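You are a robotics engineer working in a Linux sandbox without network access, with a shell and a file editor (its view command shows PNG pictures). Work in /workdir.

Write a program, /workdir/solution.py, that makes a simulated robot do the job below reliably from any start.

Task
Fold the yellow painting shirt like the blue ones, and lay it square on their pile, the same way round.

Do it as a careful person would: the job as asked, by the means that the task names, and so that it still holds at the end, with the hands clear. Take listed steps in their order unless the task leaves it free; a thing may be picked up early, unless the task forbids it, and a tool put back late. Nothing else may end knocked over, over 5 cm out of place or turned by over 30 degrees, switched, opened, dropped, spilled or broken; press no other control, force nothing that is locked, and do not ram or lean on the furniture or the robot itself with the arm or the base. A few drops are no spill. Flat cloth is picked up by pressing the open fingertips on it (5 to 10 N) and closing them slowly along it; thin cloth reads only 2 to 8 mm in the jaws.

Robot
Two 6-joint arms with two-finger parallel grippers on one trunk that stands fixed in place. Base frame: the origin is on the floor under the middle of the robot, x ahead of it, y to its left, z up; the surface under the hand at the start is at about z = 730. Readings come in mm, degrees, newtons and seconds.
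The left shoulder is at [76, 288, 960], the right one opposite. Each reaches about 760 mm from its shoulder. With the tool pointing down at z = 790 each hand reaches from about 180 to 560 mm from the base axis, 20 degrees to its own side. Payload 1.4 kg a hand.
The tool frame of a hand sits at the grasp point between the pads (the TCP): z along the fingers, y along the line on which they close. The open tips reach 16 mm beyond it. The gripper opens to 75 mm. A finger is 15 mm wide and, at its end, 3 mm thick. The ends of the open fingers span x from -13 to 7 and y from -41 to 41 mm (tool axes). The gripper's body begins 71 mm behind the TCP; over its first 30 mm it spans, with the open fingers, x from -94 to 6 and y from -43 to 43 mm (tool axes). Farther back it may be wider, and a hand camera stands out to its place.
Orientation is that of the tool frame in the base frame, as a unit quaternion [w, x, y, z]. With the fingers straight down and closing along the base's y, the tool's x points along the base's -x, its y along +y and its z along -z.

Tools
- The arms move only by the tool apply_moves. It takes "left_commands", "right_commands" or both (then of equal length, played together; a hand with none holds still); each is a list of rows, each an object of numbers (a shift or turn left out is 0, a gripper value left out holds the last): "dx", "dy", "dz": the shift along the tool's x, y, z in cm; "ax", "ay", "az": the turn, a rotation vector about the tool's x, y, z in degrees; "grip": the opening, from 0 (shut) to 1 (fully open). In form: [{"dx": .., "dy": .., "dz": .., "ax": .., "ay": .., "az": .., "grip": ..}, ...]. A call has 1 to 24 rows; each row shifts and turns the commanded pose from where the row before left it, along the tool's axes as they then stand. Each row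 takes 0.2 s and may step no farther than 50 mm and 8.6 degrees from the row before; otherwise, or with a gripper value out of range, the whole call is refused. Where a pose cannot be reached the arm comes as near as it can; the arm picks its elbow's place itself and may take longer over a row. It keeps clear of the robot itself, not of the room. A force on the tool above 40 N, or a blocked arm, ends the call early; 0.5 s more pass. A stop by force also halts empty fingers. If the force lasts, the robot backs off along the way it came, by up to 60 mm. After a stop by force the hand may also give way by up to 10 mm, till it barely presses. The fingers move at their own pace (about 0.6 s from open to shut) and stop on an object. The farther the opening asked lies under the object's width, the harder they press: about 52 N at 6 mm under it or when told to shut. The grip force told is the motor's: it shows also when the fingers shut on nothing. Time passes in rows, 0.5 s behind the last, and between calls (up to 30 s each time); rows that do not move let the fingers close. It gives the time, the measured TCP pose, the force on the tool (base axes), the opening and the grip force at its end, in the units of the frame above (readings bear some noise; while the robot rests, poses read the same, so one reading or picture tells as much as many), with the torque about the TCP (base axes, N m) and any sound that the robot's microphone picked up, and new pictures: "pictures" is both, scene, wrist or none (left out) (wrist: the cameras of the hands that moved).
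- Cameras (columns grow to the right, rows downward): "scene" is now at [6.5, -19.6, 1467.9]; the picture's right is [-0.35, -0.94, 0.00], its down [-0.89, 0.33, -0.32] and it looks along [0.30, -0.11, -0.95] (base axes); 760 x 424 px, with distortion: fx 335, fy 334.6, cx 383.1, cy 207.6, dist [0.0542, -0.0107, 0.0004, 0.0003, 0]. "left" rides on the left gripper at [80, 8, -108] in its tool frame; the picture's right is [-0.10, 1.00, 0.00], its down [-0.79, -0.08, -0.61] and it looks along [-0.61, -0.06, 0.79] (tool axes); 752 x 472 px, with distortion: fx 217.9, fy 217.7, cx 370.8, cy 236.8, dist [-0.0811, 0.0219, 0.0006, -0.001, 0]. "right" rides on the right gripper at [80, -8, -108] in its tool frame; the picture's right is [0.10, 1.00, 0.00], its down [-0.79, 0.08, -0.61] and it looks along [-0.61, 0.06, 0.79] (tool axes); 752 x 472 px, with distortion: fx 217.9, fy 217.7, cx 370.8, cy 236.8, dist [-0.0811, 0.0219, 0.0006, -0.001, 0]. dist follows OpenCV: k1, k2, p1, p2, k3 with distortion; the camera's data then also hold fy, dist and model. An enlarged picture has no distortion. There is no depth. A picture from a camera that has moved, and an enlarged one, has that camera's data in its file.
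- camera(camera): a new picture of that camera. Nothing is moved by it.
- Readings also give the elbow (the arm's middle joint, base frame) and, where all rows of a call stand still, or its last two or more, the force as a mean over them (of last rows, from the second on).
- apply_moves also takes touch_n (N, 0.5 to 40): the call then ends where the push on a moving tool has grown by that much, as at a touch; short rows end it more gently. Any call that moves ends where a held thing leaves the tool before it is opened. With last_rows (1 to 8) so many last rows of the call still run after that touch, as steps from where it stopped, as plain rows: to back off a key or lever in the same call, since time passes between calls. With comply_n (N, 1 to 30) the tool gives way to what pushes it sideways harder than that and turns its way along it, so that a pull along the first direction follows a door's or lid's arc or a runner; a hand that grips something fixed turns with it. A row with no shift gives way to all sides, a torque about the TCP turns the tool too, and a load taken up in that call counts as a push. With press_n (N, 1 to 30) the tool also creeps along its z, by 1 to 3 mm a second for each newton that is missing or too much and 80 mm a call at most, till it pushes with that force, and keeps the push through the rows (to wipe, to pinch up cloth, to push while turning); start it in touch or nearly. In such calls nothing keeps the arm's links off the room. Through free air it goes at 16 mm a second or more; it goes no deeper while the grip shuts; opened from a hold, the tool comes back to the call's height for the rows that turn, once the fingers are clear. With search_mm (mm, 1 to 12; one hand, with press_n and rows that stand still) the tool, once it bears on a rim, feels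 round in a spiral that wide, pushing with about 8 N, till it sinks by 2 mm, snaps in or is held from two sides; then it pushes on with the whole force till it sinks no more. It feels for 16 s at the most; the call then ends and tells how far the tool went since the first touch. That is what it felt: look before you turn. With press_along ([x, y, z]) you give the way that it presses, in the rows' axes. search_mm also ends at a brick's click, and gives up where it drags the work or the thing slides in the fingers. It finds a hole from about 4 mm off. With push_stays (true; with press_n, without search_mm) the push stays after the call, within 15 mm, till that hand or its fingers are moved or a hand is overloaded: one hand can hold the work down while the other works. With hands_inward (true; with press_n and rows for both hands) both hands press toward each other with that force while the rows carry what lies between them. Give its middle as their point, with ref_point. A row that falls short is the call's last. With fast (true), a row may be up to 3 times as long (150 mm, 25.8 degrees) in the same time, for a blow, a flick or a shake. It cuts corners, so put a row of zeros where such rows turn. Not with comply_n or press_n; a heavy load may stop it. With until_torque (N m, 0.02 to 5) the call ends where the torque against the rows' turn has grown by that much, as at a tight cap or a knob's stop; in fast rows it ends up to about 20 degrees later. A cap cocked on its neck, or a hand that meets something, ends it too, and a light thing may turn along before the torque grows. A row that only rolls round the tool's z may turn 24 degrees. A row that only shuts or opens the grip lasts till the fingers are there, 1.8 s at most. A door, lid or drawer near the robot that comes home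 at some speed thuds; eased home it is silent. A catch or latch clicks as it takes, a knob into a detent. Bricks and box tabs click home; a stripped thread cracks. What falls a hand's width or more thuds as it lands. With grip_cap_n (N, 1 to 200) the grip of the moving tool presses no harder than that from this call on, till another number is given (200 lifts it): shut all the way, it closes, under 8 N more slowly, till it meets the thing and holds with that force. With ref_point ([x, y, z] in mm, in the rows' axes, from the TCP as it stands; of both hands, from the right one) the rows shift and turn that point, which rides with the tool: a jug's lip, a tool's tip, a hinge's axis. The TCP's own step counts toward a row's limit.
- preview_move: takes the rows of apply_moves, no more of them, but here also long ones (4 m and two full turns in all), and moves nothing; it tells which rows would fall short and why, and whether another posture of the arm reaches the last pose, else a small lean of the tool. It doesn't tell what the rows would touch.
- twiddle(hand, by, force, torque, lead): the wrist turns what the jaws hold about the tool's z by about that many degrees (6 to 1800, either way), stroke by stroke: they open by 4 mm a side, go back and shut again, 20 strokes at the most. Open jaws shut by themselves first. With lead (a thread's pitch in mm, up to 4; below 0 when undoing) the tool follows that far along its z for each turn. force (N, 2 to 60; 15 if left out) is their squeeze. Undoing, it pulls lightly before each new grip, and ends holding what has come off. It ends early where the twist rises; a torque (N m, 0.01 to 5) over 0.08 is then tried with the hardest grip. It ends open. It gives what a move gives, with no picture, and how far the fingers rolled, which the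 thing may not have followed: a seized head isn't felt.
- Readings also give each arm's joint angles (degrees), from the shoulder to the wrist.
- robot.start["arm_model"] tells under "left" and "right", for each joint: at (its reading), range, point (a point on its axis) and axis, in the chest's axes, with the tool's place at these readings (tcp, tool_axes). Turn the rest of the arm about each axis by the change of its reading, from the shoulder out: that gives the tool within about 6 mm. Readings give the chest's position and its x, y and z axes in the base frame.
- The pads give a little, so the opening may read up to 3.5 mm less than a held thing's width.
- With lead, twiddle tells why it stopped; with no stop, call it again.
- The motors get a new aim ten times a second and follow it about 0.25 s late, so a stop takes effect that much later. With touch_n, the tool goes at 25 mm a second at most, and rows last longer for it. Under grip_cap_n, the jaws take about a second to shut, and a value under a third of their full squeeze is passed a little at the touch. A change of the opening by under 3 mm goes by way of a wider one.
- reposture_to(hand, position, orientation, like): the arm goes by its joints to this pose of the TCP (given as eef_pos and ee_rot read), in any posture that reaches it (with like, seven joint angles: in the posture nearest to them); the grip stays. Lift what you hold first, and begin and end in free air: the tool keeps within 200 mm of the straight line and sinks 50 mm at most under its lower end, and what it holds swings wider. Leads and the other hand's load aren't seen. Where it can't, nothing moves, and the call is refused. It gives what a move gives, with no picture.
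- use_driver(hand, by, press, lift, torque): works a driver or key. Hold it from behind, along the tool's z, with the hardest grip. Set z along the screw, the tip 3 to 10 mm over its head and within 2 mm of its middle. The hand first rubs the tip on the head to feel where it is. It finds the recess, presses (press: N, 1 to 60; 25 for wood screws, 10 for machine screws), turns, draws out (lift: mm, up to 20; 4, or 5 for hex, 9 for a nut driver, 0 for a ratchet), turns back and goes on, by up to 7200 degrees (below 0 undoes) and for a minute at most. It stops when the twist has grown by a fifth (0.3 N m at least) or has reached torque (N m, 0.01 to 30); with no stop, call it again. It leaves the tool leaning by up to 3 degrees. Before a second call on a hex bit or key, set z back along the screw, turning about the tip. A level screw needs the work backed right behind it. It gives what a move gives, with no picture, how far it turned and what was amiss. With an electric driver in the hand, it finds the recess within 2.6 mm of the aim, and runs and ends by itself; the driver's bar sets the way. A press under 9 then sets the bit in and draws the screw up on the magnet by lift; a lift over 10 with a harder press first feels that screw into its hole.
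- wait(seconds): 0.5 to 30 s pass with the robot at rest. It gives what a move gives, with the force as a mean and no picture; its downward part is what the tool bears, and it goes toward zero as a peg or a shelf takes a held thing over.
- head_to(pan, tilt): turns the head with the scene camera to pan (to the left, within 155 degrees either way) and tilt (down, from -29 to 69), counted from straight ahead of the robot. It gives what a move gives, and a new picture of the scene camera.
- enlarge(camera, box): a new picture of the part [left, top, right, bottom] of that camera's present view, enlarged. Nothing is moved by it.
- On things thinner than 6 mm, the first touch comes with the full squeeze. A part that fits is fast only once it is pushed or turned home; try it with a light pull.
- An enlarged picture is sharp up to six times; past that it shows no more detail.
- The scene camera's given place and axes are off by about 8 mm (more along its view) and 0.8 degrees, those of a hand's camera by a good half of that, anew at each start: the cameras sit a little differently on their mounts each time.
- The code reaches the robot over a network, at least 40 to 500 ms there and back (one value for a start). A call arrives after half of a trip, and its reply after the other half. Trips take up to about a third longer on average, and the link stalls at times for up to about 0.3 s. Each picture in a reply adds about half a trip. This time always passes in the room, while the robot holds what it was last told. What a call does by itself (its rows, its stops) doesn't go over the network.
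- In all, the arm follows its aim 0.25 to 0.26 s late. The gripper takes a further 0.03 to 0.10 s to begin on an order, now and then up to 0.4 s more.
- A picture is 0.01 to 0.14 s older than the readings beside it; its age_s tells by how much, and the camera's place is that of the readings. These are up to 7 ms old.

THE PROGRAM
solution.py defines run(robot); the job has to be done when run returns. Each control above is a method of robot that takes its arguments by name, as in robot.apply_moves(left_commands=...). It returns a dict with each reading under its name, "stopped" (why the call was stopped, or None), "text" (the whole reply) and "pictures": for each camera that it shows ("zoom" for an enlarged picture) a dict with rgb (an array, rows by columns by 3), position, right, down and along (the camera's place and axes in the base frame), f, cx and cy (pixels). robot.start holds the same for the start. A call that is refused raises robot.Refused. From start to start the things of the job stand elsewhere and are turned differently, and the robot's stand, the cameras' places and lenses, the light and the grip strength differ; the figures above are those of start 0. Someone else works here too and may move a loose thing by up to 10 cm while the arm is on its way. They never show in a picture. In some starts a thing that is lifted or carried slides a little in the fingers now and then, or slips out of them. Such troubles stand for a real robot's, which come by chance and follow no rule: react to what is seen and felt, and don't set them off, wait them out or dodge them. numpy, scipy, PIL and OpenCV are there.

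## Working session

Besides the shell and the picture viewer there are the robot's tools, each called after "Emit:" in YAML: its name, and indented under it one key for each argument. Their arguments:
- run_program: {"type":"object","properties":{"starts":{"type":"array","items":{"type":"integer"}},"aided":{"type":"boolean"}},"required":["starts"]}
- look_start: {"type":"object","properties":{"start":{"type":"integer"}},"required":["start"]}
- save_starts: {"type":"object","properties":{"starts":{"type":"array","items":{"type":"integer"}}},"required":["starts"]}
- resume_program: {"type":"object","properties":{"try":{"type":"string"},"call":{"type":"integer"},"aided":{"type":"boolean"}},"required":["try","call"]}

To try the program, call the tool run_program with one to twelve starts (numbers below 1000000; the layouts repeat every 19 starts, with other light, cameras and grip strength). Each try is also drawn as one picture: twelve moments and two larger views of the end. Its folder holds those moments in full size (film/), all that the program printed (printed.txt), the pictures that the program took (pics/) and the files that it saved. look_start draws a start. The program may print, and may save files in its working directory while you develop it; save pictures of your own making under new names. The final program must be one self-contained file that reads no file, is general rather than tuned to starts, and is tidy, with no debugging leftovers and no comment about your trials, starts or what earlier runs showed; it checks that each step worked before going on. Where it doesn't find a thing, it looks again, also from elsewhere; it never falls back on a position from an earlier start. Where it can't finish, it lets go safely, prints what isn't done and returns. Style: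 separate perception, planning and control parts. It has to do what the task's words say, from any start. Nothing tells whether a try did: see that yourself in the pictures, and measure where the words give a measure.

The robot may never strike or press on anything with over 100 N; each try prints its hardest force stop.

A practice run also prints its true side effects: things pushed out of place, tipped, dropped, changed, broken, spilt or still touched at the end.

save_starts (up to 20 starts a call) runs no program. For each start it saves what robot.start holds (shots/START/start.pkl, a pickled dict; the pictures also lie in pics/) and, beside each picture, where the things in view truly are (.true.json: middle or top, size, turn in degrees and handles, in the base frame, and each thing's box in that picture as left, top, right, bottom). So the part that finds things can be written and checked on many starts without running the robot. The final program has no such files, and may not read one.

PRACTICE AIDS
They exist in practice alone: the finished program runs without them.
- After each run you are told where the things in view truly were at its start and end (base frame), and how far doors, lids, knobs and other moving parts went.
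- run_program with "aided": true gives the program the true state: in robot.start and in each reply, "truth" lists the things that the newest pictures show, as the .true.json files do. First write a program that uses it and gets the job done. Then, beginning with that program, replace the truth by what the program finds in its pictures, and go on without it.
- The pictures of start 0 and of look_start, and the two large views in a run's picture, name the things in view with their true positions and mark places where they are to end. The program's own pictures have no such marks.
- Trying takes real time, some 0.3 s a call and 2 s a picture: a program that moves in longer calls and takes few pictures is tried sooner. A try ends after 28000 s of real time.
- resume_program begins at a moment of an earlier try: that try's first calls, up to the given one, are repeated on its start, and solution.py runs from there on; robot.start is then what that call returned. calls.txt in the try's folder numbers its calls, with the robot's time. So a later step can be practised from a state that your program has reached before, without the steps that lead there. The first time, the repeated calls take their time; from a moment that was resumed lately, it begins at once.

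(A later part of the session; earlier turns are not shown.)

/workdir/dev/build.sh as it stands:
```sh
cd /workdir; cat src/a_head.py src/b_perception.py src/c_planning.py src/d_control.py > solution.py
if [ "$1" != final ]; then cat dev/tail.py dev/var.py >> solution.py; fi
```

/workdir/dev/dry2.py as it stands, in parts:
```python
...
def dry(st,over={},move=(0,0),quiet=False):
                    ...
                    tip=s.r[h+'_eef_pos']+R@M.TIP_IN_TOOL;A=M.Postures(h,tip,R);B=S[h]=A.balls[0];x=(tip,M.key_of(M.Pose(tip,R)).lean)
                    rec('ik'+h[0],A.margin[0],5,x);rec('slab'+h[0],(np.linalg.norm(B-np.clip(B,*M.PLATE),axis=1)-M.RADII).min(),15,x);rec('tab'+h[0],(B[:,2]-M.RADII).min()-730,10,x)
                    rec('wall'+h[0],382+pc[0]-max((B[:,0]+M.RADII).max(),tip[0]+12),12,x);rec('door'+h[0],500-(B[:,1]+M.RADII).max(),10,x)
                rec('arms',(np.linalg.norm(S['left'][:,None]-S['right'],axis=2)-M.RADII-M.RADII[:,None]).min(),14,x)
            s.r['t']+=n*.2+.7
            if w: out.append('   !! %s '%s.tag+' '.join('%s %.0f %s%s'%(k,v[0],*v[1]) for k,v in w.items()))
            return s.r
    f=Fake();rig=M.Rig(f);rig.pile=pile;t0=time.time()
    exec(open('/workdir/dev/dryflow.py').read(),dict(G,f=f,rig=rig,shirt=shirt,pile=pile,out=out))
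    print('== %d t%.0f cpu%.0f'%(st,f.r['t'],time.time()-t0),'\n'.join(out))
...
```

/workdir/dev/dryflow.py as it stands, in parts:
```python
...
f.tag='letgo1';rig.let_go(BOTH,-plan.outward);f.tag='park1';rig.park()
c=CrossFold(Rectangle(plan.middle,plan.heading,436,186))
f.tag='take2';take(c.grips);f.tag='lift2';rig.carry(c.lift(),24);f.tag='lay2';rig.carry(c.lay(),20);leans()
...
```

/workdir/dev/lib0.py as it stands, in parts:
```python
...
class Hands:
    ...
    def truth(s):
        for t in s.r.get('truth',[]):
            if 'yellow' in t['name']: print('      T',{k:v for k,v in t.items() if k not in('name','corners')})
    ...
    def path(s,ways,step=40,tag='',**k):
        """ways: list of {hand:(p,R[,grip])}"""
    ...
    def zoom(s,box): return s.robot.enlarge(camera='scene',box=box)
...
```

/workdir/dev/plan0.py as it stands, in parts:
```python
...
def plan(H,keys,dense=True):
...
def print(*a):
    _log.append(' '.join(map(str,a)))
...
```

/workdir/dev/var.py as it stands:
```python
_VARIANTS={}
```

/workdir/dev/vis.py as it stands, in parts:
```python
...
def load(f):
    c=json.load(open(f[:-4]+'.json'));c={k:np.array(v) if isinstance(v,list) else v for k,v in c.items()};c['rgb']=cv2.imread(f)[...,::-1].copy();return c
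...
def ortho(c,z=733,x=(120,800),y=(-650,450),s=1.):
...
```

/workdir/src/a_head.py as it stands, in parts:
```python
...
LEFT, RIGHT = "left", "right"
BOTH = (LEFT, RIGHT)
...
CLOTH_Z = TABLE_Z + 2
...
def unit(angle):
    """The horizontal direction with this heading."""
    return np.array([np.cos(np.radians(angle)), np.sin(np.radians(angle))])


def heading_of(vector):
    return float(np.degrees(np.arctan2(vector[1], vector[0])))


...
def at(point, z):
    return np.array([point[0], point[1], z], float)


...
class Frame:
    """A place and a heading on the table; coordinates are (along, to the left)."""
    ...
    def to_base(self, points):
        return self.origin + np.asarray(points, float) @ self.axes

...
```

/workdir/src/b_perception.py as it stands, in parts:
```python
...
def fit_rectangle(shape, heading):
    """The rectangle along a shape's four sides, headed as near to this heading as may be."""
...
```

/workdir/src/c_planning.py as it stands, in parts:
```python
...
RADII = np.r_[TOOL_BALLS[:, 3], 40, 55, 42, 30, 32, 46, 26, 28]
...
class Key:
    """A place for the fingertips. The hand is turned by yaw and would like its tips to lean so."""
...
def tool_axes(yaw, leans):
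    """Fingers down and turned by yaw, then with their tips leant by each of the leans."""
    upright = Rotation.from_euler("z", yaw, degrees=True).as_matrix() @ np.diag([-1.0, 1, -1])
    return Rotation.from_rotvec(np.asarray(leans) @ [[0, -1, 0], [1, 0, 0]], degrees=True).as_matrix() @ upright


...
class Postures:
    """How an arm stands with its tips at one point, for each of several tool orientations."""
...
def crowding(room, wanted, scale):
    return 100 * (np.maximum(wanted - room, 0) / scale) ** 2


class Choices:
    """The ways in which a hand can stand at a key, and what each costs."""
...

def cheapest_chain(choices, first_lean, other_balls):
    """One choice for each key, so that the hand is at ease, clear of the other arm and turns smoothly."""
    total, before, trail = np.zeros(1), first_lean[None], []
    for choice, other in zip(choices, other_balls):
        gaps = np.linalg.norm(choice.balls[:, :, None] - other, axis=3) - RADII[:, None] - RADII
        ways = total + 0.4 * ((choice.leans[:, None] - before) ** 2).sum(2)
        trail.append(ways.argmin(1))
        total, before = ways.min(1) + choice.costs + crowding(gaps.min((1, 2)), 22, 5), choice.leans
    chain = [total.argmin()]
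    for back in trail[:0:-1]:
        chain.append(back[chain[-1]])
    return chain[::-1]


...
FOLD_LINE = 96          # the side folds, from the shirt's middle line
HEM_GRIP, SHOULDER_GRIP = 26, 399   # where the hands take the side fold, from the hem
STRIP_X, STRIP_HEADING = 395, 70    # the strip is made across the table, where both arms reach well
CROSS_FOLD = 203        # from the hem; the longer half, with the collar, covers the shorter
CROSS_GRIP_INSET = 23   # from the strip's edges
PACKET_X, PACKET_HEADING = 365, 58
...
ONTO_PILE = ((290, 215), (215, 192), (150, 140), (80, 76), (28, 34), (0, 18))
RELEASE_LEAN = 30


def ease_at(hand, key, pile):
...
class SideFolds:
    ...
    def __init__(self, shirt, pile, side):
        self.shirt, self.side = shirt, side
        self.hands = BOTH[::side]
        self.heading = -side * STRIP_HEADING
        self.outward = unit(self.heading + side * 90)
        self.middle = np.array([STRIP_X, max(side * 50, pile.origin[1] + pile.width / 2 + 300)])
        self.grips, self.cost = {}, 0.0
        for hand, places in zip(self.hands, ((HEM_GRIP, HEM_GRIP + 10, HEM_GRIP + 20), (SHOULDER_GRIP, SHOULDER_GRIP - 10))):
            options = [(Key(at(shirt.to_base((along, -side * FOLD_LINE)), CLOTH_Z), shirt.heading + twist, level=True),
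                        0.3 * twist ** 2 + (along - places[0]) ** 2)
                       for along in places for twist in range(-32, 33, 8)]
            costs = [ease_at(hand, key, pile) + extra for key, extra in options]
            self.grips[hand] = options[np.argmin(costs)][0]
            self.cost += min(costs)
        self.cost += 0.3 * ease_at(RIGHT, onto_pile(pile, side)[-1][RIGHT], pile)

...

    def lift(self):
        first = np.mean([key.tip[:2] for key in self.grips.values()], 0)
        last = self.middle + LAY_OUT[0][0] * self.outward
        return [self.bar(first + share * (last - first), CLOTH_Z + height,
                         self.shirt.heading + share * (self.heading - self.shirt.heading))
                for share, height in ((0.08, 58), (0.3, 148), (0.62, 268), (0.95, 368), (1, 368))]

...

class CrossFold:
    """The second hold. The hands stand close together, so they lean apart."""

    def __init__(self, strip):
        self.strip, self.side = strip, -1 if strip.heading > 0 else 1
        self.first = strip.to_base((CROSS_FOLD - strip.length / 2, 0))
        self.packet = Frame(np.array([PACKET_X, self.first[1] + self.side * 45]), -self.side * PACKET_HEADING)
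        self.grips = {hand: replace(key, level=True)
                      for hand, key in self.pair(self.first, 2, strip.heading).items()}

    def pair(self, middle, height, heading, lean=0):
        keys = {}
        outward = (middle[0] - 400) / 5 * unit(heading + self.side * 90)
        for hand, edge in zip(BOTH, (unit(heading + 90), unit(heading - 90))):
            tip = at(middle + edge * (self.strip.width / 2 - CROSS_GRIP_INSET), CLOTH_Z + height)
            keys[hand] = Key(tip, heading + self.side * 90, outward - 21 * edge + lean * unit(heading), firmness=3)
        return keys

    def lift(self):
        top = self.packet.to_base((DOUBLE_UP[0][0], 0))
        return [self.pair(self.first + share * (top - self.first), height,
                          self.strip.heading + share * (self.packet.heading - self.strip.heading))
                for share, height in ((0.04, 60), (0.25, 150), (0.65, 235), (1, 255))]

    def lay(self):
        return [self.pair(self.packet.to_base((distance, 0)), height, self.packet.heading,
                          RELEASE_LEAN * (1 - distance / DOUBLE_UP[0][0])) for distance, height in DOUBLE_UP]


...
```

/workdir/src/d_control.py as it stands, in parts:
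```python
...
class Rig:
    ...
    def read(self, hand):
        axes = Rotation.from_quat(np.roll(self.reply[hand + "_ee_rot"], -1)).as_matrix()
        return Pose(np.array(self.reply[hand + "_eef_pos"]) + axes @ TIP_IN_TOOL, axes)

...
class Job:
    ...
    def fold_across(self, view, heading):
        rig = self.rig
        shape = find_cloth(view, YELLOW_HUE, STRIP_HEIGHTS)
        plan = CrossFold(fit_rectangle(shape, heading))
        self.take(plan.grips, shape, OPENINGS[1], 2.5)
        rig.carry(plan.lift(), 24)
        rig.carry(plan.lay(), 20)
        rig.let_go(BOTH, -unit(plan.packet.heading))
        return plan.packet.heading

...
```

```bash
cd /workdir && python3 - <<'EOF'
s=open('src/c_planning.py').read()
s=s.replace('''def cheapest_chain(choices, first_lean, other_balls):''','''def arms_crowding(balls, other_balls):
    """What it costs that each of several postures comes near one of the other arm."""
    gaps = np.linalg.norm(balls[:, :, None] - other_balls, axis=3) - RADII[:, None] - RADII
    return crowding(gaps.min((1, 2)), 26, 4)


def easiest_pair(options, pile):
    """Of (key, extra cost) options for each hand, the two that go best together; and their cost."""
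    stances = []
    for hand in BOTH:
        found = []
        for key, extra in options[hand]:
            choice = Choices(hand, key, pile)
            found += [(cost + extra, replace(key, lean=lean), balls)
                      for cost, lean, balls in zip(choice.costs, choice.leans, choice.balls)]
        stances.append(sorted(found, key=lambda stance: stance[0])[:160])
    costs, keys, balls = zip(*stances[0])
    costs, balls = np.array(costs), np.array(balls)
    totals = np.array([costs + cost + 3 * arms_crowding(balls, other) for cost, _, other in stances[1]])
    right, left = np.unravel_index(totals.argmin(), totals.shape)
    return {LEFT: keys[left], RIGHT: stances[1][right][1]}, float(totals.min())


def cheapest_chain(choices, first_lean, other_balls):''')
s=s.replace('''        gaps = np.linalg.norm(choice.balls[:, :, None] - other, axis=3) - RADII[:, None] - RADII
''','').replace("crowding(gaps.min((1, 2)), 22, 5)","arms_crowding(choice.balls, other)")
a=s.index("        self.grips, self.cost = {}, 0.0");b=s.index("        self.cost += 0.3 * ease_at")
s=s[:a]+'''        places = ((HEM_GRIP, HEM_GRIP + 10, HEM_GRIP + 20), (SHOULDER_GRIP, SHOULDER_GRIP - 10))
        self.grips, self.cost = easiest_pair({
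            hand: [(Key(at(shirt.to_base((along, -side * FOLD_LINE)), CLOTH_Z), shirt.heading + twist, level=True),
                    0.3 * twist ** 2 + (along - alongs[0]) ** 2) for along in alongs for twist in TWISTS]
            for hand, alongs in zip(self.hands, places)}, pile)
'''+s[b:]
s=s.replace("RELEASE_LEAN = 30\n","RELEASE_LEAN = 30\nTWISTS = range(-40, 41, 8)  # how far the jaws may stand askew to a fold\n")
a=s.index("class CrossFold");b=s.index("    def lift(self):",a)
s=s[:a]+'''class CrossFold:
    """The second hold. The hands stand close together, so they turn and lean out of each other's way."""

    def __init__(self, strip, pile):
        self.strip, self.side = strip, -1 if strip.heading > 0 else 1
        self.first = strip.to_base((CROSS_FOLD - strip.length / 2, 0))
        self.packet = Frame(np.array([PACKET_X, self.first[1] + self.side * 45]), -self.side * PACKET_HEADING)
        self.grips, self.cost = easiest_pair({
            hand: [(Key(tip, strip.heading + self.side * 90 + twist, level=True), 0.6 * twist ** 2) for twist in TWISTS]
            for hand, tip in self.tips(self.first, 2, strip.heading).items()}, pile)

    def tips(self, middle, height, heading):
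        to_left = (self.strip.width / 2 - CROSS_GRIP_INSET) * unit(heading + 90)
        return {LEFT: at(middle + to_left, CLOTH_Z + height), RIGHT: at(middle - to_left, CLOTH_Z + height)}

    def pair(self, middle, height, heading, lean=0):
        """Both hands as they took the strip, carried along with its fold."""
        turn = Frame(np.zeros(2), heading - self.strip.heading)
        return {hand: Key(tip, self.grips[hand].yaw + turn.heading,
                          turn.to_base(self.grips[hand].lean) + lean * unit(heading), firmness=3)
                for hand, tip in self.tips(middle, height, heading).items()}

'''+s[b:]
s=s.replace("STRIP_X, STRIP_HEADING = 395, 70 ","STRIP_X, STRIP_HEADING = 390, 74 ")
open('src/c_planning.py','w').write(s)
s=open('src/d_control.py').read()
s=s.replace("CrossFold(fit_rectangle(shape, heading))","CrossFold(fit_rectangle(shape, heading), rig.pile)")
open('src/d_control.py','w').write(s)
s=open('dev/dryflow.py').read()
s=s.replace("436,186))","436,186),pile);out[0]+=' X%d %s'%(c.cost,[(int(k.yaw-plan.heading-plan.side*90),k.lean.round().tolist()) for k in c.grips.values()])")
open('dev/dryflow.py','w').write(s)
EOF
cat > dev/dryall.sh <<'EOF'
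cd /workdir; export OMP_NUM_THREADS=1
python3 dev/dry2.py ${1:-0 1 2 3 4 5 6 7 8 9} > /tmp/a.txt 2>&1 & python3 dev/dry2.py ${2:-10 11 12 13 14 15 16 17 18} > /tmp/b.txt 2>&1; wait; cat /tmp/a.txt /tmp/b.txt | awk '{k=$1" "$2" "$3} k!=p{print} {p=k}'
EOF
sh dev/dryall.sh "0 3 5" "8 13 17"
```

```text
== 0 t84 cpu13 side -1 costs [867, 765] twist [0, 16] [28. -8.] [-8. -5.] X592 [(0, [8.0, -2.0]), (-24, [-18.0, 15.0])] [  8. -10.] [ 2. 40.] [0. 0.] [16. 16.]
   !! out walll 12 [652.  63. 800.][ 30. -13.]
== 3 t84 cpu12 side -1 costs [547, 473] twist [-16, -16] [28. -8.] [-8. -5.] X592 [(0, [8.0, -2.0]), (-24, [-18.0, 15.0])] [  8. -10.] [ 2. 40.] [0. 0.] [16.  0.]
== 5 t85 cpu12 side -1 costs [3662, 839] twist [0, -40] [28. -8.] [-8. -5.] X812 [(-8, [7.0, -3.0]), (-32, [-16.0, 18.0])] [12. 27.] [-1. 39.] [4. 4.] [28.  0.]
== 8 t84 cpu13 side -1 costs [464, 438] twist [0, -24] [28. -8.] [-8. -5.] X812 [(-8, [7.0, -3.0]), (-32, [-16.0, 18.0])] [12. 27.] [-1. 39.] [4. 4.] [8. 0.]
== 13 t87 cpu12 side 1 costs [1164, 3478] twist [16, 24] [-6. 10.] [28.  8.] X532 [(24, [-18.0, -15.0]), (0, [8.0, 2.0])] [-19. -35.] [  6. -10.] [0. 0.] [-20.   0.]
== 17 t88 cpu12 side 1 costs [1207, 11997] twist [0, 32] [-8.  5.] [28.  8.] X532 [(24, [-18.0, -15.0]), (0, [8.0, 2.0])] [-19. -35.] [  6. -10.] [0. 0.] [ 8. -0.]
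```

```bash
cd /workdir && sh dev/build.sh
```

```text
(no output)
```

Emit:
run_program:
  starts: [0,3,5,8,13,17]
  aided: true

```text
start 0: the program ran to its end; ended at 19 s after 12 calls; force stops 0; side effects: class shirt is still touched; picture: runs/012_start0/film.png
truly, at the start (base frame, mm): yellow painting shirt middle [406.0, -83.0, 732.0], its own corners (two of the hem, then the upper outer ends) [[167.0, 73.0, 732.0], [182.0, -260.0, 732.0], [532.0, -330.0, 733.0], [509.0, 174.0, 733.0]], the middle of its top edge [609.0, -74.0, 732.0], 100% lying open; folded painting shirt middle [308.0, -483.0, 761.0], turned -89.0 degrees; folded painting shirt middle [306.0, -480.0, 740.0], turned -91.0 degrees
truly, at the end (base frame, mm): yellow painting shirt middle [407.0, -83.0, 732.0], its own corners (two of the hem, then the upper outer ends) [[169.0, 74.0, 732.0], [183.0, -259.0, 732.0], [532.0, -330.0, 733.0], [513.0, 171.0, 733.0]], the middle of its top edge [609.0, -75.0, 732.0], 100% lying open
d, aim in aims.items()}, 12)
                     ^^^^^^^^^^^^^^^^^^^^^^^^^^^^^^^^^^^
  File "solution.py", line 775, in go_through
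    raise Trouble(hindrance)
<run_path>.Trouble: stopped in row 2 (left hand): the arm was blocked (arm near the other arm); the commanded pose is now the measured one

start 3: the program ran to its end; ended at 119 s after 51 calls; force stops 0; side effects: none; picture: runs/012_start3/film.png
truly, at the start (base frame, mm): yellow painting shirt middle [490.0, 10.0, 732.0], its own corners (two of the hem, then the upper outer ends) [[261.0, 180.0, 732.0], [256.0, -153.0, 732.0], [601.0, -244.0, 733.0], [608.0, 260.0, 733.0]], the middle of its top edge [693.0, 7.0, 732.0], 100% lying open; folded painting shirt middle [358.0, -483.0, 761.0], turned -89.0 degrees; folded painting shirt middle [356.0, -480.0, 740.0], turned -91.0 degrees
truly, at the end (base frame, mm): yellow painting shirt middle [372.0, -478.0, 788.0], its own corners (two of the hem, then the upper outer ends) [[458.0, -470.0, 773.0], [453.0, -522.0, 773.0], [463.0, -477.0, 774.0], [468.0, -404.0, 757.0]], the middle of its top edge [478.0, -500.0, 807.0], 29% lying open; folded painting shirt middle [358.0, -483.0, 761.0], turned -89.0 degrees; folded painting shirt middle [356.0, -480.0, 740.0], turned -91.0 degrees

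start 5: the program ran to its end; ended at 60 s after 24 calls; force stops 0; side effects: none; picture: runs/012_start5/film.png
truly, at the start (base frame, mm): yellow painting shirt middle [488.0, 107.0, 732.0], its own corners (two of the hem, then the upper outer ends) [[242.0, 251.0, 732.0], [274.0, -80.0, 732.0], [626.0, -133.0, 733.0], [578.0, 369.0, 733.0]], the middle of its top edge [690.0, 127.0, 732.0], 100% lying open; folded painting shirt middle [408.0, -383.0, 761.0], turned -89.0 degrees; folded painting shirt middle [406.0, -380.0, 740.0], turned -91.0 degrees
truly, at the end (base frame, mm): yellow painting shirt middle [355.0, 20.0, 737.0], its own corners (two of the hem, then the upper outer ends) [[247.0, -169.0, 731.0], [309.0, -212.0, 731.0], [335.0, 131.0, 731.0], [443.0, 129.0, 735.0]], the middle of its top edge [429.0, 202.0, 732.0], 54% lying open; folded painting shirt middle [408.0, -383.0, 761.0], turned -89.0 degrees; folded painting shirt middle [406.0, -380.0, 740.0], turned -91.0 degrees
truly, parts that move: door lever turns from 0 (shut) to 40 (open) degrees: -0 at the start, -0 to -0 on the way, -0 at the end
  self.go_through(plan_route(self.told, self.as_read(keys), self.pile), stride, opening)
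    ~~~~~~~~~~~~~~~^^^^^^^^^^^^^^^^^^^^^^^^^^^^^^^^^^^^^^^^^^^^^^^^^^^^^^^^^^^^^^^^^^^^^^^
  File "solution.py", line 775, in go_through
    raise Trouble(hindrance)
<run_path>.Trouble: a place was out of reach

start 8: the program ran to its end; ended at 122 s after 51 calls; force stops 0; side effects: none; picture: runs/012_start8/film.png
truly, at the start (base frame, mm): yellow painting shirt middle [461.0, 57.0, 732.0], its own corners (two of the hem, then the upper outer ends) [[225.0, 217.0, 732.0], [235.0, -116.0, 732.0], [583.0, -192.0, 733.0], [568.0, 312.0, 733.0]], the middle of its top edge [664.0, 63.0, 732.0], 100% lying open; folded painting shirt middle [358.0, -383.0, 761.0], turned -89.0 degrees; folded painting shirt middle [356.0, -380.0, 740.0], turned -91.0 degrees
truly, at the end (base frame, mm): yellow painting shirt middle [365.0, -394.0, 790.0], its own corners (two of the hem, then the upper outer ends) [[462.0, -323.0, 773.0], [430.0, -412.0, 773.0], [471.0, -462.0, 761.0], [461.0, -393.0, 772.0]], the middle of its top edge [461.0, -443.0, 778.0], 25% lying open; folded painting shirt middle [358.0, -383.0, 761.0], turned -89.0 degrees; folded painting shirt middle [356.0, -380.0, 740.0], turned -91.0 degrees
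truly, parts that move: door lever turns from 0 (shut) to 40 (open) degrees: -0 at the start, -0 to -0 on the way, -0 at the end

start 13: the program ran to its end; ended at 24 s after 12 calls; force stops 0; side effects: class shirt is still touched; picture: runs/012_start13/film.png
truly, at the start (base frame, mm): yellow painting shirt middle [414.0, 172.0, 732.0], its own corners (two of the hem, then the upper outer ends) [[190.0, 347.0, 732.0], [176.0, 15.0, 732.0], [519.0, -85.0, 733.0], [539.0, 419.0, 733.0]], the middle of its top edge [617.0, 163.0, 732.0], 100% lying open; folded painting shirt middle [308.0, -333.0, 761.0], turned -89.0 degrees; folded painting shirt middle [306.0, -330.0, 740.0], turned -91.0 degrees
truly, at the end (base frame, mm): yellow painting shirt middle [415.0, 172.0, 732.0], its own corners (two of the hem, then the upper outer ends) [[189.0, 347.0, 732.0], [178.0, 13.0, 733.0], [522.0, -80.0, 732.0], [539.0, 419.0, 732.0]], the middle of its top edge [617.0, 165.0, 732.0], 100% lying open; folded painting shirt middle [306.0, -330.0, 740.0], turned -91.0 degrees; folded painting shirt middle [308.0, -333.0, 761.0], turned -89.0 degrees
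^^^^^^^^^^^^^^^^^^^^^^^^^^^^^^^^^^^^^^^^^^^^^^^^^^^^^^^^^^^^^^^^^
                     for hand, aim in aims.items()}, 12)
                     ^^^^^^^^^^^^^^^^^^^^^^^^^^^^^^^^^^^
  File "solution.py", line 775, in go_through
    raise Trouble(hindrance)
<run_path>.Trouble: a place was out of reach

start 17: the program ran to its end; ended at 119 s after 51 calls; force stops 0; side effects: none; picture: runs/012_start17/film.png
truly, at the start (base frame, mm): yellow painting shirt middle [460.0, 156.0, 732.0], its own corners (two of the hem, then the upper outer ends) [[240.0, 336.0, 732.0], [219.0, 4.0, 732.0], [559.0, -103.0, 733.0], [590.0, 400.0, 733.0]], the middle of its top edge [663.0, 143.0, 732.0], 100% lying open; folded painting shirt middle [358.0, -333.0, 761.0], turned -89.0 degrees; folded painting shirt middle [356.0, -330.0, 740.0], turned -91.0 degrees
truly, at the end (base frame, mm): yellow painting shirt middle [370.0, -352.0, 785.0], its own corners (two of the hem, then the upper outer ends) [[461.0, -286.0, 777.0], [452.0, -339.0, 773.0], [481.0, -383.0, 755.0], [477.0, -320.0, 768.0]], the middle of its top edge [470.0, -394.0, 777.0], 27% lying open; folded painting shirt middle [358.0, -333.0, 761.0], turned -89.0 degrees; folded painting shirt middle [356.0, -330.0, 740.0], turned -91.0 degrees
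truly, parts that move: door lever turns from 0 (shut) to 40 (open) degrees: -0 at the start, -0 to -0 on the way, -0 at the end
```

```bash
cd /workdir && cat runs/012_start3/log.txt | cut -c1-170; ls runs/012_start3/pics | grep png | tr '\n' ' '; cat dev/o.py
```

```text
layout 3 {}
2 5s travel/park | l [266. 360. 981.] F[-2. -2. -2.] w75.0 | r [ 158. -538.  980.] F[-1.  2. -2.] w75.0
     fit_rectangle B [ 346.6 -468.3] h1.1 211x176
     fit_cut [254.6  31.6] h-0.5 s1.013 q1.00
     fit_cut [257.2  30.3] h-0.5 s1.000 q1.00
5 10s travel/fold_sides | l [346. 126. 897.] F[-5.  3. -1.] w75.0 | r [347. -95. 897.] F[-5. -4. -1.] w75.0
     camera_shift [ 4.6 -4.3  2.8]
     locate_hand [-3.  20.2  2.9] [ 0.1 -0.5 -1.6] q1.00
     camera_shift [ 3.1 -1.1 -5.4]
     locate_hand [-0.1 16.3  2.1] [-0.7 -0.2 -1.3] q1.00
8 14s travel/take | l [650. 110. 812.] F[-16.   6.  -0.] w38.1 | r [288. 109. 816.] F[ 4.  6. -2.] w38.1
     locate_hand [ 0.3  6.4 -4.7] [ 0.  -0.4  0.2] q1.00
     locate_hand [ 1.5 -1.9 -3.1] [ 0.  -0.5  0.4] q0.62
11 17s press/pinch | l [654. 100. 749.] F[-6.  3.  7.] w38.1 | r [286. 113. 752.] F[4. 3. 5.] w38.1
12 18s press/pinch | l [653. 100. 748.] F[ 2. -0.  6.] w38.1 | r [286. 112. 752.] F[4. 3. 5.] w38.1
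13 25s shut/pinch | l [653.  99. 748.] F[-4.  2.  6.] w3.1 | r [286. 110. 752.] F[3. 2. 7.] w3.1
14 26s shut/pinch | l [647. 101. 756.] F[-8.  2.  1.] w3.1 | r [285. 110. 764.] F[-2. -4.  1.] w3.1
15 31s carry/fold_sides | l [ 306.  139. 1116.] F[ 3. -1.  4.] w3.1 | r [ 198. -212. 1112.] F[ 0. -0. -1.] w3.1
16 37s carry/fold_sides | l [642.  42. 815.] F[-4.  2.  1.] w3.1 | r [ 536. -300.  820.] F[-14.  -2.   0.] w2.8
17 43s carry/fold_sides | l [358. 124. 763.] F[ 6.  0. -4.] w3.1 | r [ 246. -213.  765.] F[1. 2. 1.] w2.8
18 44s let_go/fold_sides | l [348. 127. 762.] F[ 0.  0. -1.] w27.9 | r [ 235. -212.  766.] F[-5. -3.  3.] w27.9
19 46s let_go/fold_sides | l [324. 134. 831.] F[ 0. -1. -4.] w27.9 | r [ 210. -206.  834.] F[ 2. -1. -4.] w27.9
20 50s travel/park | l [266. 361. 979.] F[-1. -1. -3.] w27.9 | r [ 160. -536.  981.] F[-3.  7. -3.] w27.9
     fit_rectangle B [ 347.9 -462.8] h1.2 208x173
     fit_rectangle Y [377.6 -45.1] h71.5 427x176
23 56s travel/take | l [310. -58. 823.] F[-5. 10.  0.] w44.0 | r [438. -92. 822.] F[-14.  -3.   1.] w43.7
     locate_hand [ 2.5 -4.1 -0.4] [ 0.   0.  -0.3] q0.72
     locate_hand [ 2.1  0.5 -0.2] [ 0.  -0.  -1.1] q0.97
26 59s press/pinch | l [310. -54. 753.] F[ 0. -2.  3.] w44.0 | r [438. -94. 752.] F[-5. -1.  4.] w43.7
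27 60s press/pinch | l [308. -54. 753.] F[ 4. -6.  6.] w44.0 | r [437. -94. 751.] F[6. 0. 4.] w43.7
28 63s shut/pinch | l [309. -53. 753.] F[ 0. -0.  6.] w4.3 | r [433. -94. 752.] F[ 0. -1.  3.] w3.7
29 64s shut/pinch | l [312. -55. 767.] F[ 4. -5. -0.] w4.3 | r [435. -95. 760.] F[-7. -2.  1.] w3.7
30 68s carry/fold_across | l [ 439.  134. 1002.] F[-8.  1. -5.] w4.3 | r [ 540.   54. 1000.] F[-15.  -6.  -5.] w3.4
31 73s carry/fold_across | l [307. -83. 767.] F[ 3. -6. -1.] w4.0 | r [ 416. -155.  766.] F[ 6.  0. -3.] w3.4
32 75s let_go/fold_across | l [301. -89. 765.] F[ 2. -2.  0.] w28.2 | r [ 411. -164.  764.] F[ 1.  0. -2.] w28.2
33 76s let_go/fold_across | l [ 289. -107.  832.] F[-4.  8. -0.] w27.9 | r [ 398. -185.  834.] F[ 3. -0. -1.] w28.2
34 80s travel/park | l [266. 362. 980.] F[-4. -2. -4.] w27.9 | r [ 159. -535.  980.] F[-2.  5. -3.] w28.2
     fit_rectangle B [ 347.9 -462.9] h1.1 208x173
     fit_rectangle Y [418.1 -25.7] h61.4 225x205
     fit_rectangle B [ 348.  -463.7] h0.9 210x174
38 84s travel/take | r [ 362. -131.  822.] F[-5. -3.  1.] w46.2
     locate_hand [-3.8 -1.4  0.2] [ 0.  -0.  -0.5] q0.83
40 87s press/pinch | r [ 366. -129.  750.] F[2. 0. 6.] w46.2
41 88s press/pinch | r [ 365. -129.  751.] F[4. 1. 4.] w46.2
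42 99s shut/pinch | r [ 367. -129.  749.] F[ 1. -1.  6.] w4.0
43 100s shut/pinch | r [ 365. -128.  761.] F[-5. -2.  0.] w3.7
44 104s carry/stack | r [ 440.    6. 1032.] F[-12.  -6.  -8.] w3.7
45 108s carry/stack | r [ 529. -470. 1047.] F[ 9. -4.  4.] w3.7
     locate_hand [ 1.3 10.  -0.2] [-0.  -0.   0.3] q0.94
47 114s carry/stack | r [ 248. -486.  809.] F[2. 0. 1.] w3.7
48 116s let_go/stack | r [ 234. -484.  807.] F[-0.  2. -2.] w27.9
49 117s let_go/stack | r [ 210. -485.  875.] F[-0.  0. -1.] w27.9
50 119s travel/park | r [ 161. -536.  980.] F[-3.  7. -3.] w27.9
000_left.png 000_right.png 000_scene.png 001_scene.png 003_zoom.png 004_zoom.png 007_left.png 008_right.png 010_left.png 011_right.png 028_zoom.png 029_zoom.png 032_left.png 033_right.png 047_zoom.png 048_zoom.png 049_zoom.png 051_right.png 061_right.png 067_zoom.png import sys,os;sys.path.insert(0,'/workdir/dev')
from vis import *
# o.py cols x0 x1 y0 y1 scale z files
cols=int(sys.argv[1]);x0,x1,y0,y1,s,z=map(float,sys.argv[2:8]);out=[]
if os.path.exists('/workdir/pics/m.png'): os.remove('/workdir/pics/m.png')
for f in sys.argv[8:]:
    c=ortho(load(f),z,(x0,x1),(y0,y1),s);p=f.split('/');lab=p[1][:3]+'/'+p[1].split('start')[-1]+' '+p[-1][:-4]
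    cv2.putText(c,lab,(3,12),0,.42,(0,0,0),3);cv2.putText(c,lab,(3,12),0,.42,(255,255,255),1);out.append(c)
while len(out)%cols: out.append(out[0]*0)
cv2.imwrite('/workdir/pics/m.png',np.vstack([np.hstack(out[i:i+cols]) for i in range(0,len(out),cols)]))
```

```bash
cd /workdir && cat > dev/z.py <<'EOF'
import sys,os,glob;sys.path.insert(0,'/workdir/dev')
from vis import *
# z.py cols half_x half_y mm/px z files : ortho crops centred on the yellow cloth
cols=int(sys.argv[1]);hx,hy,s,z=map(float,sys.argv[2:6]);out=[]
if os.path.exists('/workdir/pics/m.png'): os.remove('/workdir/pics/m.png')
for f in sys.argv[6:]:
    p=load(f);c=ortho(p,z,(150,750),(-700,500),3);h=cv2.cvtColor(c,cv2.COLOR_BGR2HSV).astype(int)
    m=cv2.morphologyEx(((abs(h[...,0]-24)<6)&(h[...,1]>140)&(h[...,2]>70)).astype(np.uint8),cv2.MORPH_OPEN,np.ones((5,5)));r,q=np.nonzero(m)
    x,y=(750-3*r.mean(),500-3*q.mean()) if len(r) else (400,0);x,y=round(x),round(y)
    c=ortho(p,z,(x-hx,x+hx),(y-hy,y+hy),s);p=f.split('/');lab=p[1][:3]+'/'+p[1].split('start')[-1]+' '+p[-1][:3]+' %d,%d'%(x,y)
    cv2.putText(c,lab,(3,12),0,.42,(0,0,0),3);cv2.putText(c,lab,(3,12),0,.42,(255,255,255),1);out.append(c)
while len(out)%cols: out.append(out[0]*0)
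cv2.imwrite('/workdir/pics/m.png',np.vstack([np.hstack(out[i:i+cols]) for i in range(0,len(out),cols)]))
EOF
python3 dev/z.py 3 170 250 1.1 740 runs/012_start{3,8,17}/pics/0{29,48,67}_zoom.png runs/012_start5/pics/029_zoom.png; for s in 0 5 13; do grep -v "^  File\|^    [a-z~^]\|^ *[~^]*$" runs/012_start$s/log.txt | tail -9 | cut -c1-200; done; grep -h "Y \[" runs/012*/log.txt
```

```text
     locate_hand [-2.6  2.2  1.6] [ 1.3 -0.   0.3] q0.99
11 18s press/pinch | l [557.  12. 753.] F[ 3. -4.  5.] w37.8 | r [206.  -3. 750.] F[-2. -2.  6.] w37.8
12 18s press/pinch | l [558.  13. 756.] F[-2.  3.  0.] w37.8 | r [205.  -4. 754.] F[1. 1. 0.] w37.8
      > stops so far: 1
      > stopped in row 2 (left hand): the arm was blocked (arm near the other arm); the commanded pose is now the measured one
Traceback (most recent call last):
<run_path>.Trouble: stopped in row 2 (left hand): the arm was blocked (arm near the other arm); the commanded pose is now the measured one
20 48s carry/fold_sides | l [623. 119. 815.] F[-15.   3.   1.] w3.0 | r [ 518. -211.  829.] F[-12.  -3.  -1.] w3.3
21 54s carry/fold_sides | l [337. 198. 762.] F[ 1. -2.  2.] w3.0 | r [ 230. -119.  775.] F[ 0. -1.  2.] w3.3
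22 55s let_go/fold_sides | l [327. 203. 760.] F[ 0. -1. -2.] w28.1 | r [ 218. -121.  777.] F[ 0.  1. -0.] w28.1
23 57s let_go/fold_sides | l [306. 211. 832.] F[-4. -2. -1.] w28.1 | r [ 193. -116.  845.] F[ 4.  3. -3.] w28.1
24 60s travel/park | l [285. 279. 905.] F[ 0. -1. -3.] w28.1 | r [ 178. -296.  913.] F[ 2.  1. -0.] w28.1
      > right hand out of reach, approached as far as the arm can: row 8 (row 8: the arm would meet the robot's body; short by 15.0 mm and 4.0 degrees)
Traceback (most recent call last):
<run_path>.Trouble: a place was out of reach
     locate_hand [ 4.5  5.1 -2.2] [ 0.1 -0.4 -0.4] q0.91
     locate_hand [-0.8 -7.  -2.4] [-1.4 -0.6 -1. ] q1.00
11 22s press/pinch | l [215.  77. 754.] F[-1.  2.  7.] w37.8 | r [571.  75. 751.] F[4. 3. 6.] w38.1
12 24s press/pinch | l [216.  77. 754.] F[-1. -1.  4.] w38.1 | r [570.  76. 751.] F[2. 1. 5.] w38.1
      > right hand out of reach, approached as far as the arm can: row 1 (row 1: the arm would meet the other arm; short by 8.0 mm and 0.0 degrees)
Traceback (most recent call last):
<run_path>.Trouble: a place was out of reach
     fit_rectangle Y [381.2  44. ] h-71.7 426x165
     fit_rectangle Y [421.   23.9] h-67.5 222x210
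     fit_rectangle Y [377.6 -45.1] h71.5 427x176
     fit_rectangle Y [418.1 -25.7] h61.4 225x205
     fit_rectangle Y [375.5  42.9] h-73.2 425x174
     fit_rectangle Y [420.4  20.8] h-63.2 224x208Traceback (most recent call last):
  File "/workdir/dev/z.py", line 7, in <module>
    p=load(f);c=ortho(p,z,(150,750),(-700,500),3);h=cv2.cvtColor(c,cv2.COLOR_BGR2HSV).astype(int)
  File "/workdir/dev/vis.py", line 3, in load
    c=json.load(open(f[:-4]+'.json'));c={k:np.array(v) if isinstance(v,list) else v for k,v in c.items()};c['rgb']=cv2.imread(f)[...,::-1].copy();return c
                ~~~~^^^^^^^^^^^^^^^^
FileNotFoundError: [Errno 2] No such file or directory: 'runs/012_start8/pics/029_zoom.json'
```

View /workdir/pics/m.png

```text
The path /workdir/pics/m.png does not exist. Please provide a valid path.
```

```bash
cd /workdir && cat > dev/pick.sh <<'EOF'
# pick.sh run "starts" "indices of zoom pictures (1-based, $ = last)"
for s in $2; do for i in $3; do ls /workdir/runs/$1_start$s/pics/*zoom.png | sed -n "${i}p" | sed 's,/workdir/,,'; done; done
EOF
python3 dev/z.py 3 170 250 1.1 740 $(sh dev/pick.sh 012 "3 8 17" '4 6 $')
```

```text
(no output)
```

View /workdir/pics/m.png

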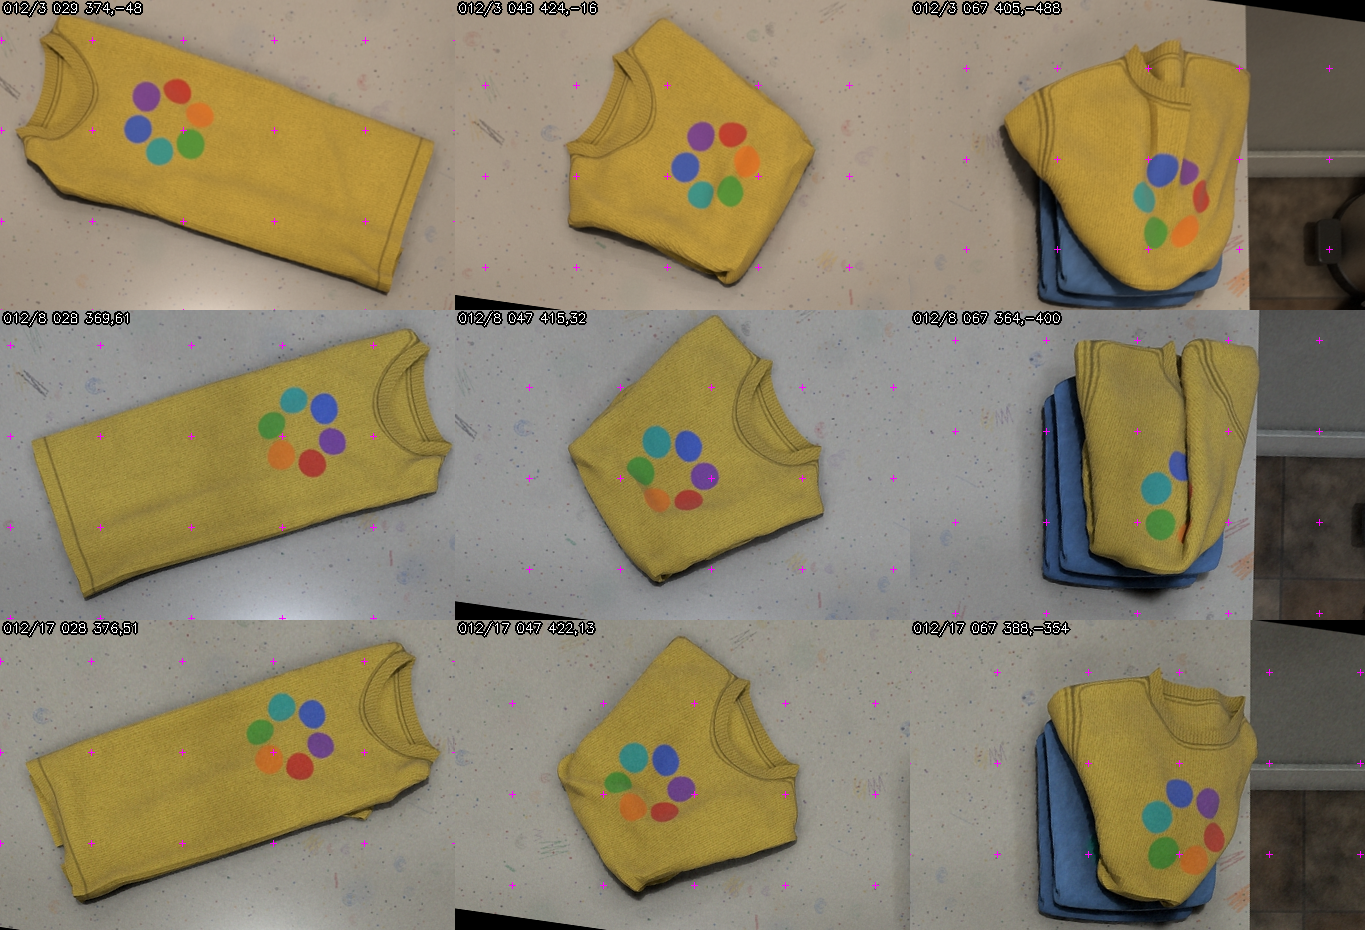

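```bash
cd /workdir && cat > dev/mod.py <<'EOF'
import sys,types,json,pickle,glob,numpy as np
M=types.ModuleType('sol');sys.modules['sol']=M
exec(''.join(open(f'/workdir/src/{f}.py').read() for f in('a_head','b_perception','c_planning','d_control')),M.__dict__)
np.set_printoptions(precision=0,suppress=True,linewidth=200)
def lay(st):
    T=json.load(open(f'/workdir/shots/{st}/pics/000_scene.true.json'))['things']
    return [t for t in T if 'yellow' in t['name']][0],[t for t in T if 'folded' in t['name']]
EOF
python3 - <<'EOF'
import sys;sys.path.insert(0,'/workdir/dev')
from mod import *
print([tuple(int(v) for v in max(lay(s)[1],key=lambda t:t['centre'][2])['centre'][:2]) for s in range(19)])
print(lay(3))
for s in (3,8,17):
    T=pickle.load(open(f'runs/012_start{s}/truth.pkl','rb'))
    for n,t in [T[2],T[4],T[-1]]: print(s,n,t['top_z'],t.get('size'),t['own_corners'],t['neck'])
# left reach
L=np.array([(a,b) for a in range(0,100,4) for b in range(-30,31,6)],float)
for z in (790,850,1000):
  row=[]
  for x in (200,250,300,350,400,450,500):
    best=None
    for y in range(-150,-520,-5):
        yaw=M.heading_of((x-60,y-300));l=L@M.Frame(np.zeros(2),yaw).axes
        A=M.Postures('left',np.array([x,y,z],float),M.tool_axes(yaw,l));B=A.balls
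        ok=(A.margin>0)&((np.linalg.norm(B-np.clip(B,*M.PLATE),axis=2)-M.RADII).min(1)>12)&((B[...,2]-M.RADII).min(1)>735)
        if ok.any(): best=(x,y,int(L[ok][:,0].mean()))
    row.append(best)
  print(z,row)
EOF
```

```text
[(308, -483), (308, -383), (358, -483), (358, -483), (308, -483), (408, -383), (308, -483), (358, -383), (358, -383), (308, -383), (358, -333), (358, -383), (358, -483), (308, -333), (358, -383), (358, -433), (408, -383), (358, -333), (358, -433)]
({'name': 'yellow painting shirt', 'centre': [490.0, 10.0, 732.0], 'corners': [[256.0, -153.0, 732.0], [601.0, -244.0, 733.0], [608.0, 260.0, 733.0], [261.0, 180.0, 732.0]], 'top_z': 739.0, 'own_corners': [[261.0, 180.0, 732.0], [256.0, -153.0, 732.0], [601.0, -244.0, 733.0], [608.0, 260.0, 733.0]], 'lies_open': 1.0, 'neck': [693.0, 7.0, 732.0], 'box': [332, 74, 527, 243]}, [{'name': 'folded painting shirt', 'centre': [358.0, -483.0, 761.0], 'size': [189.0, 229.0, 21.0], 'yaw': -89.0, 'tilt': 0, 'foot_top_z': [751.0, 772.0], 'box': [592, 182, 684, 286]}, {'name': 'folded painting shirt', 'centre': [356.0, -480.0, 740.0], 'size': [189.0, 229.0, 21.0], 'yaw': -91.0, 'tilt': 0, 'foot_top_z': [728.0, 752.0], 'box': [583, 204, 662, 291]}])
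3 21 754.0 None [[273.0, -255.0, 732.0], [316.0, -262.0, 731.0], [354.0, 86.0, 731.0], [455.0, 57.0, 735.0]] [450.0, 137.0, 732.0]
3 35 764.0 None [[403.0, 55.0, 735.0], [527.0, -16.0, 735.0], [429.0, 31.0, 734.0], [452.0, 19.0, 740.0]] [482.0, 54.0, 732.0]
3 51 829.0 None [[458.0, -470.0, 773.0], [453.0, -522.0, 773.0], [463.0, -477.0, 774.0], [468.0, -404.0, 757.0]] [478.0, -500.0, 807.0]
8 21 751.0 None [[313.0, 249.0, 732.0], [278.0, 234.0, 732.0], [465.0, -70.0, 743.0], [342.0, -92.0, 731.0]] [445.0, -154.0, 732.0]
8 35 773.0 None [[519.0, 3.0, 737.0], [384.0, -70.0, 740.0], [461.0, -22.0, 739.0], [444.0, -32.0, 732.0]] [477.0, -75.0, 732.0]
8 51 824.0 None [[462.0, -323.0, 773.0], [430.0, -412.0, 773.0], [471.0, -462.0, 761.0], [461.0, -393.0, 772.0]] [461.0, -443.0, 778.0]
17 21 755.0 None [[319.0, 246.0, 732.0], [287.0, 237.0, 732.0], [486.0, -63.0, 736.0], [349.0, -106.0, 731.0]] [463.0, -153.0, 732.0]
17 35 769.0 None [[522.0, -17.0, 732.0], [395.0, -59.0, 735.0], [458.0, -33.0, 735.0], [493.0, -49.0, 731.0]] [485.0, -75.0, 732.0]
17 51 816.0 None [[461.0, -286.0, 777.0], [452.0, -339.0, 773.0], [481.0, -383.0, 755.0], [477.0, -320.0, 768.0]] [470.0, -394.0, 777.0]
790 [(200, -410, 60), (250, -420, 64), (300, -405, 64), (350, -385, 64), (400, -360, 64), (450, -335, 64), (500, -300, 64)]
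850 [(200, -445, 80), (250, -455, 84), (300, -445, 86), (350, -425, 86), (400, -405, 87), (450, -380, 88), (500, -350, 88)]
1000 [(200, -450, 81), (250, -465, 96), (300, -450, 96), (350, -435, 96), (400, -410, 96), (450, -385, 96), (500, -355, 96)]
```

View /workdir/runs/012_start3/film.png

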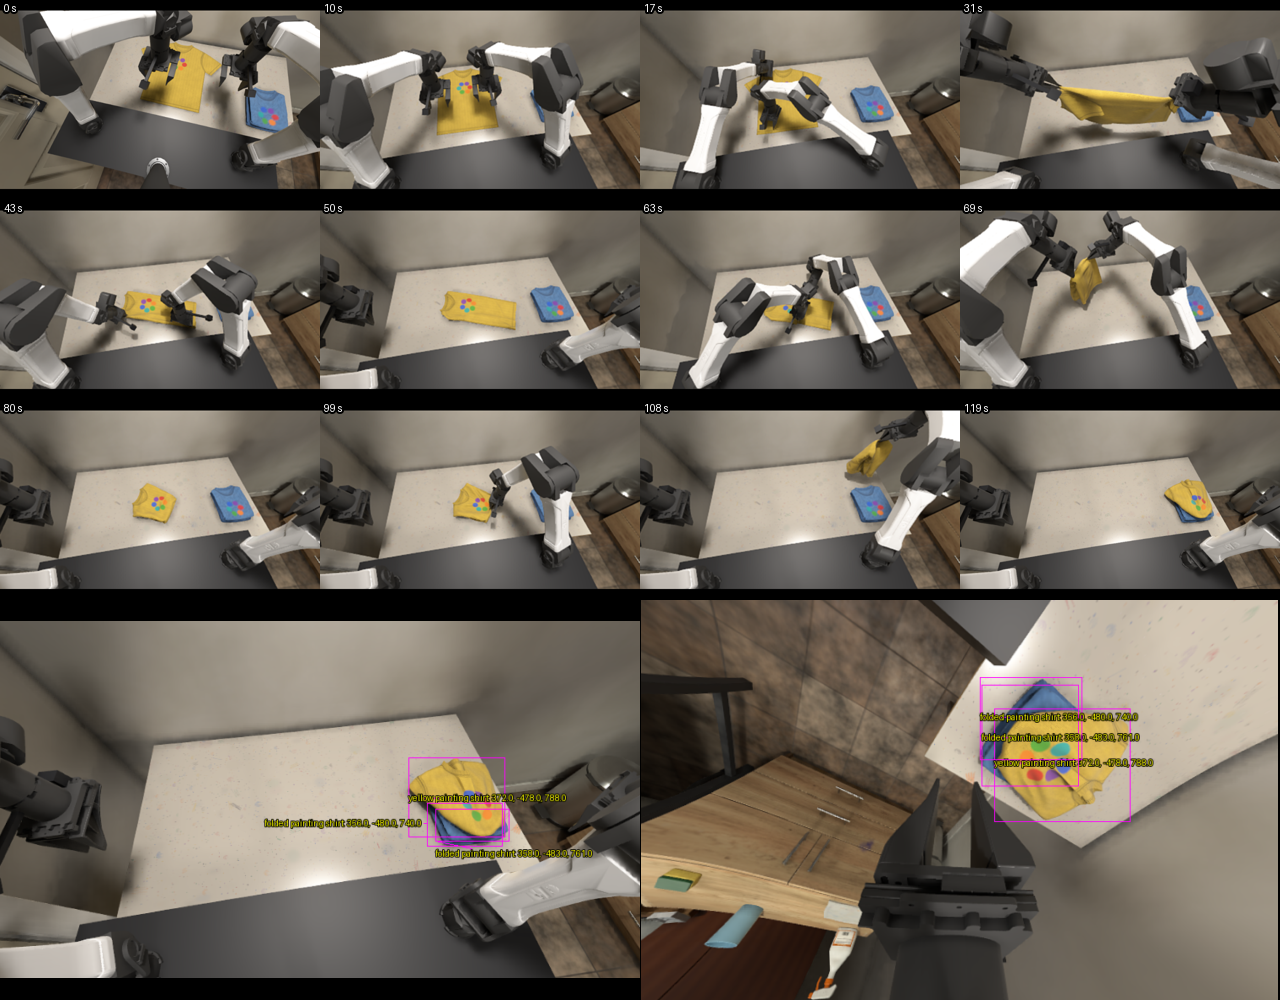

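```bash
cd /workdir && ls runs/012_start3/film runs/012_start8/film; python3 -c "
import importlib
for m in 'mujoco numba jax torch taichi warp pybullet cffi llvmlite'.split():
    print(m, importlib.util.find_spec(m) is not None) if hasattr(importlib,'util') else None
import importlib.util as u;print([m for m in 'mujoco numba jax torch taichi warp pybullet cffi llvmlite'.split() if u.find_spec(m)])
import cv2,glob,numpy as np
o=[]
for s in (3,8,17):
    f=sorted(glob.glob(f'runs/012_start{s}/film/*'));im=cv2.imread(f[7]);h,w=im.shape[:2];print(f[7],im.shape);o.append(cv2.resize(im[0:int(h*.7),int(w*.28):int(w*.68)],(450,450),interpolation=cv2.INTER_CUBIC))
cv2.imwrite('pics/m.png',np.hstack(o))"
```

```text
runs/012_start3/film:
00_0s.png
01_10s.png
02_17s.png
03_31s.png
04_43s.png
05_50s.png
06_63s.png
07_69s.png
08_80s.png
09_99s.png
10_108s.png
11_119s.png

runs/012_start8/film:
00_0s.png
01_11s.png
02_19s.png
03_34s.png
04_47s.png
05_52s.png
06_70s.png
07_75s.png
08_89s.png
09_108s.png
10_114s.png
11_122s.png
['mujoco']
runs/012_start3/film/07_69s.png (400, 640, 3)
runs/012_start8/film/07_75s.png (400, 640, 3)
runs/012_start17/film/07_73s.png (400, 640, 3)
```

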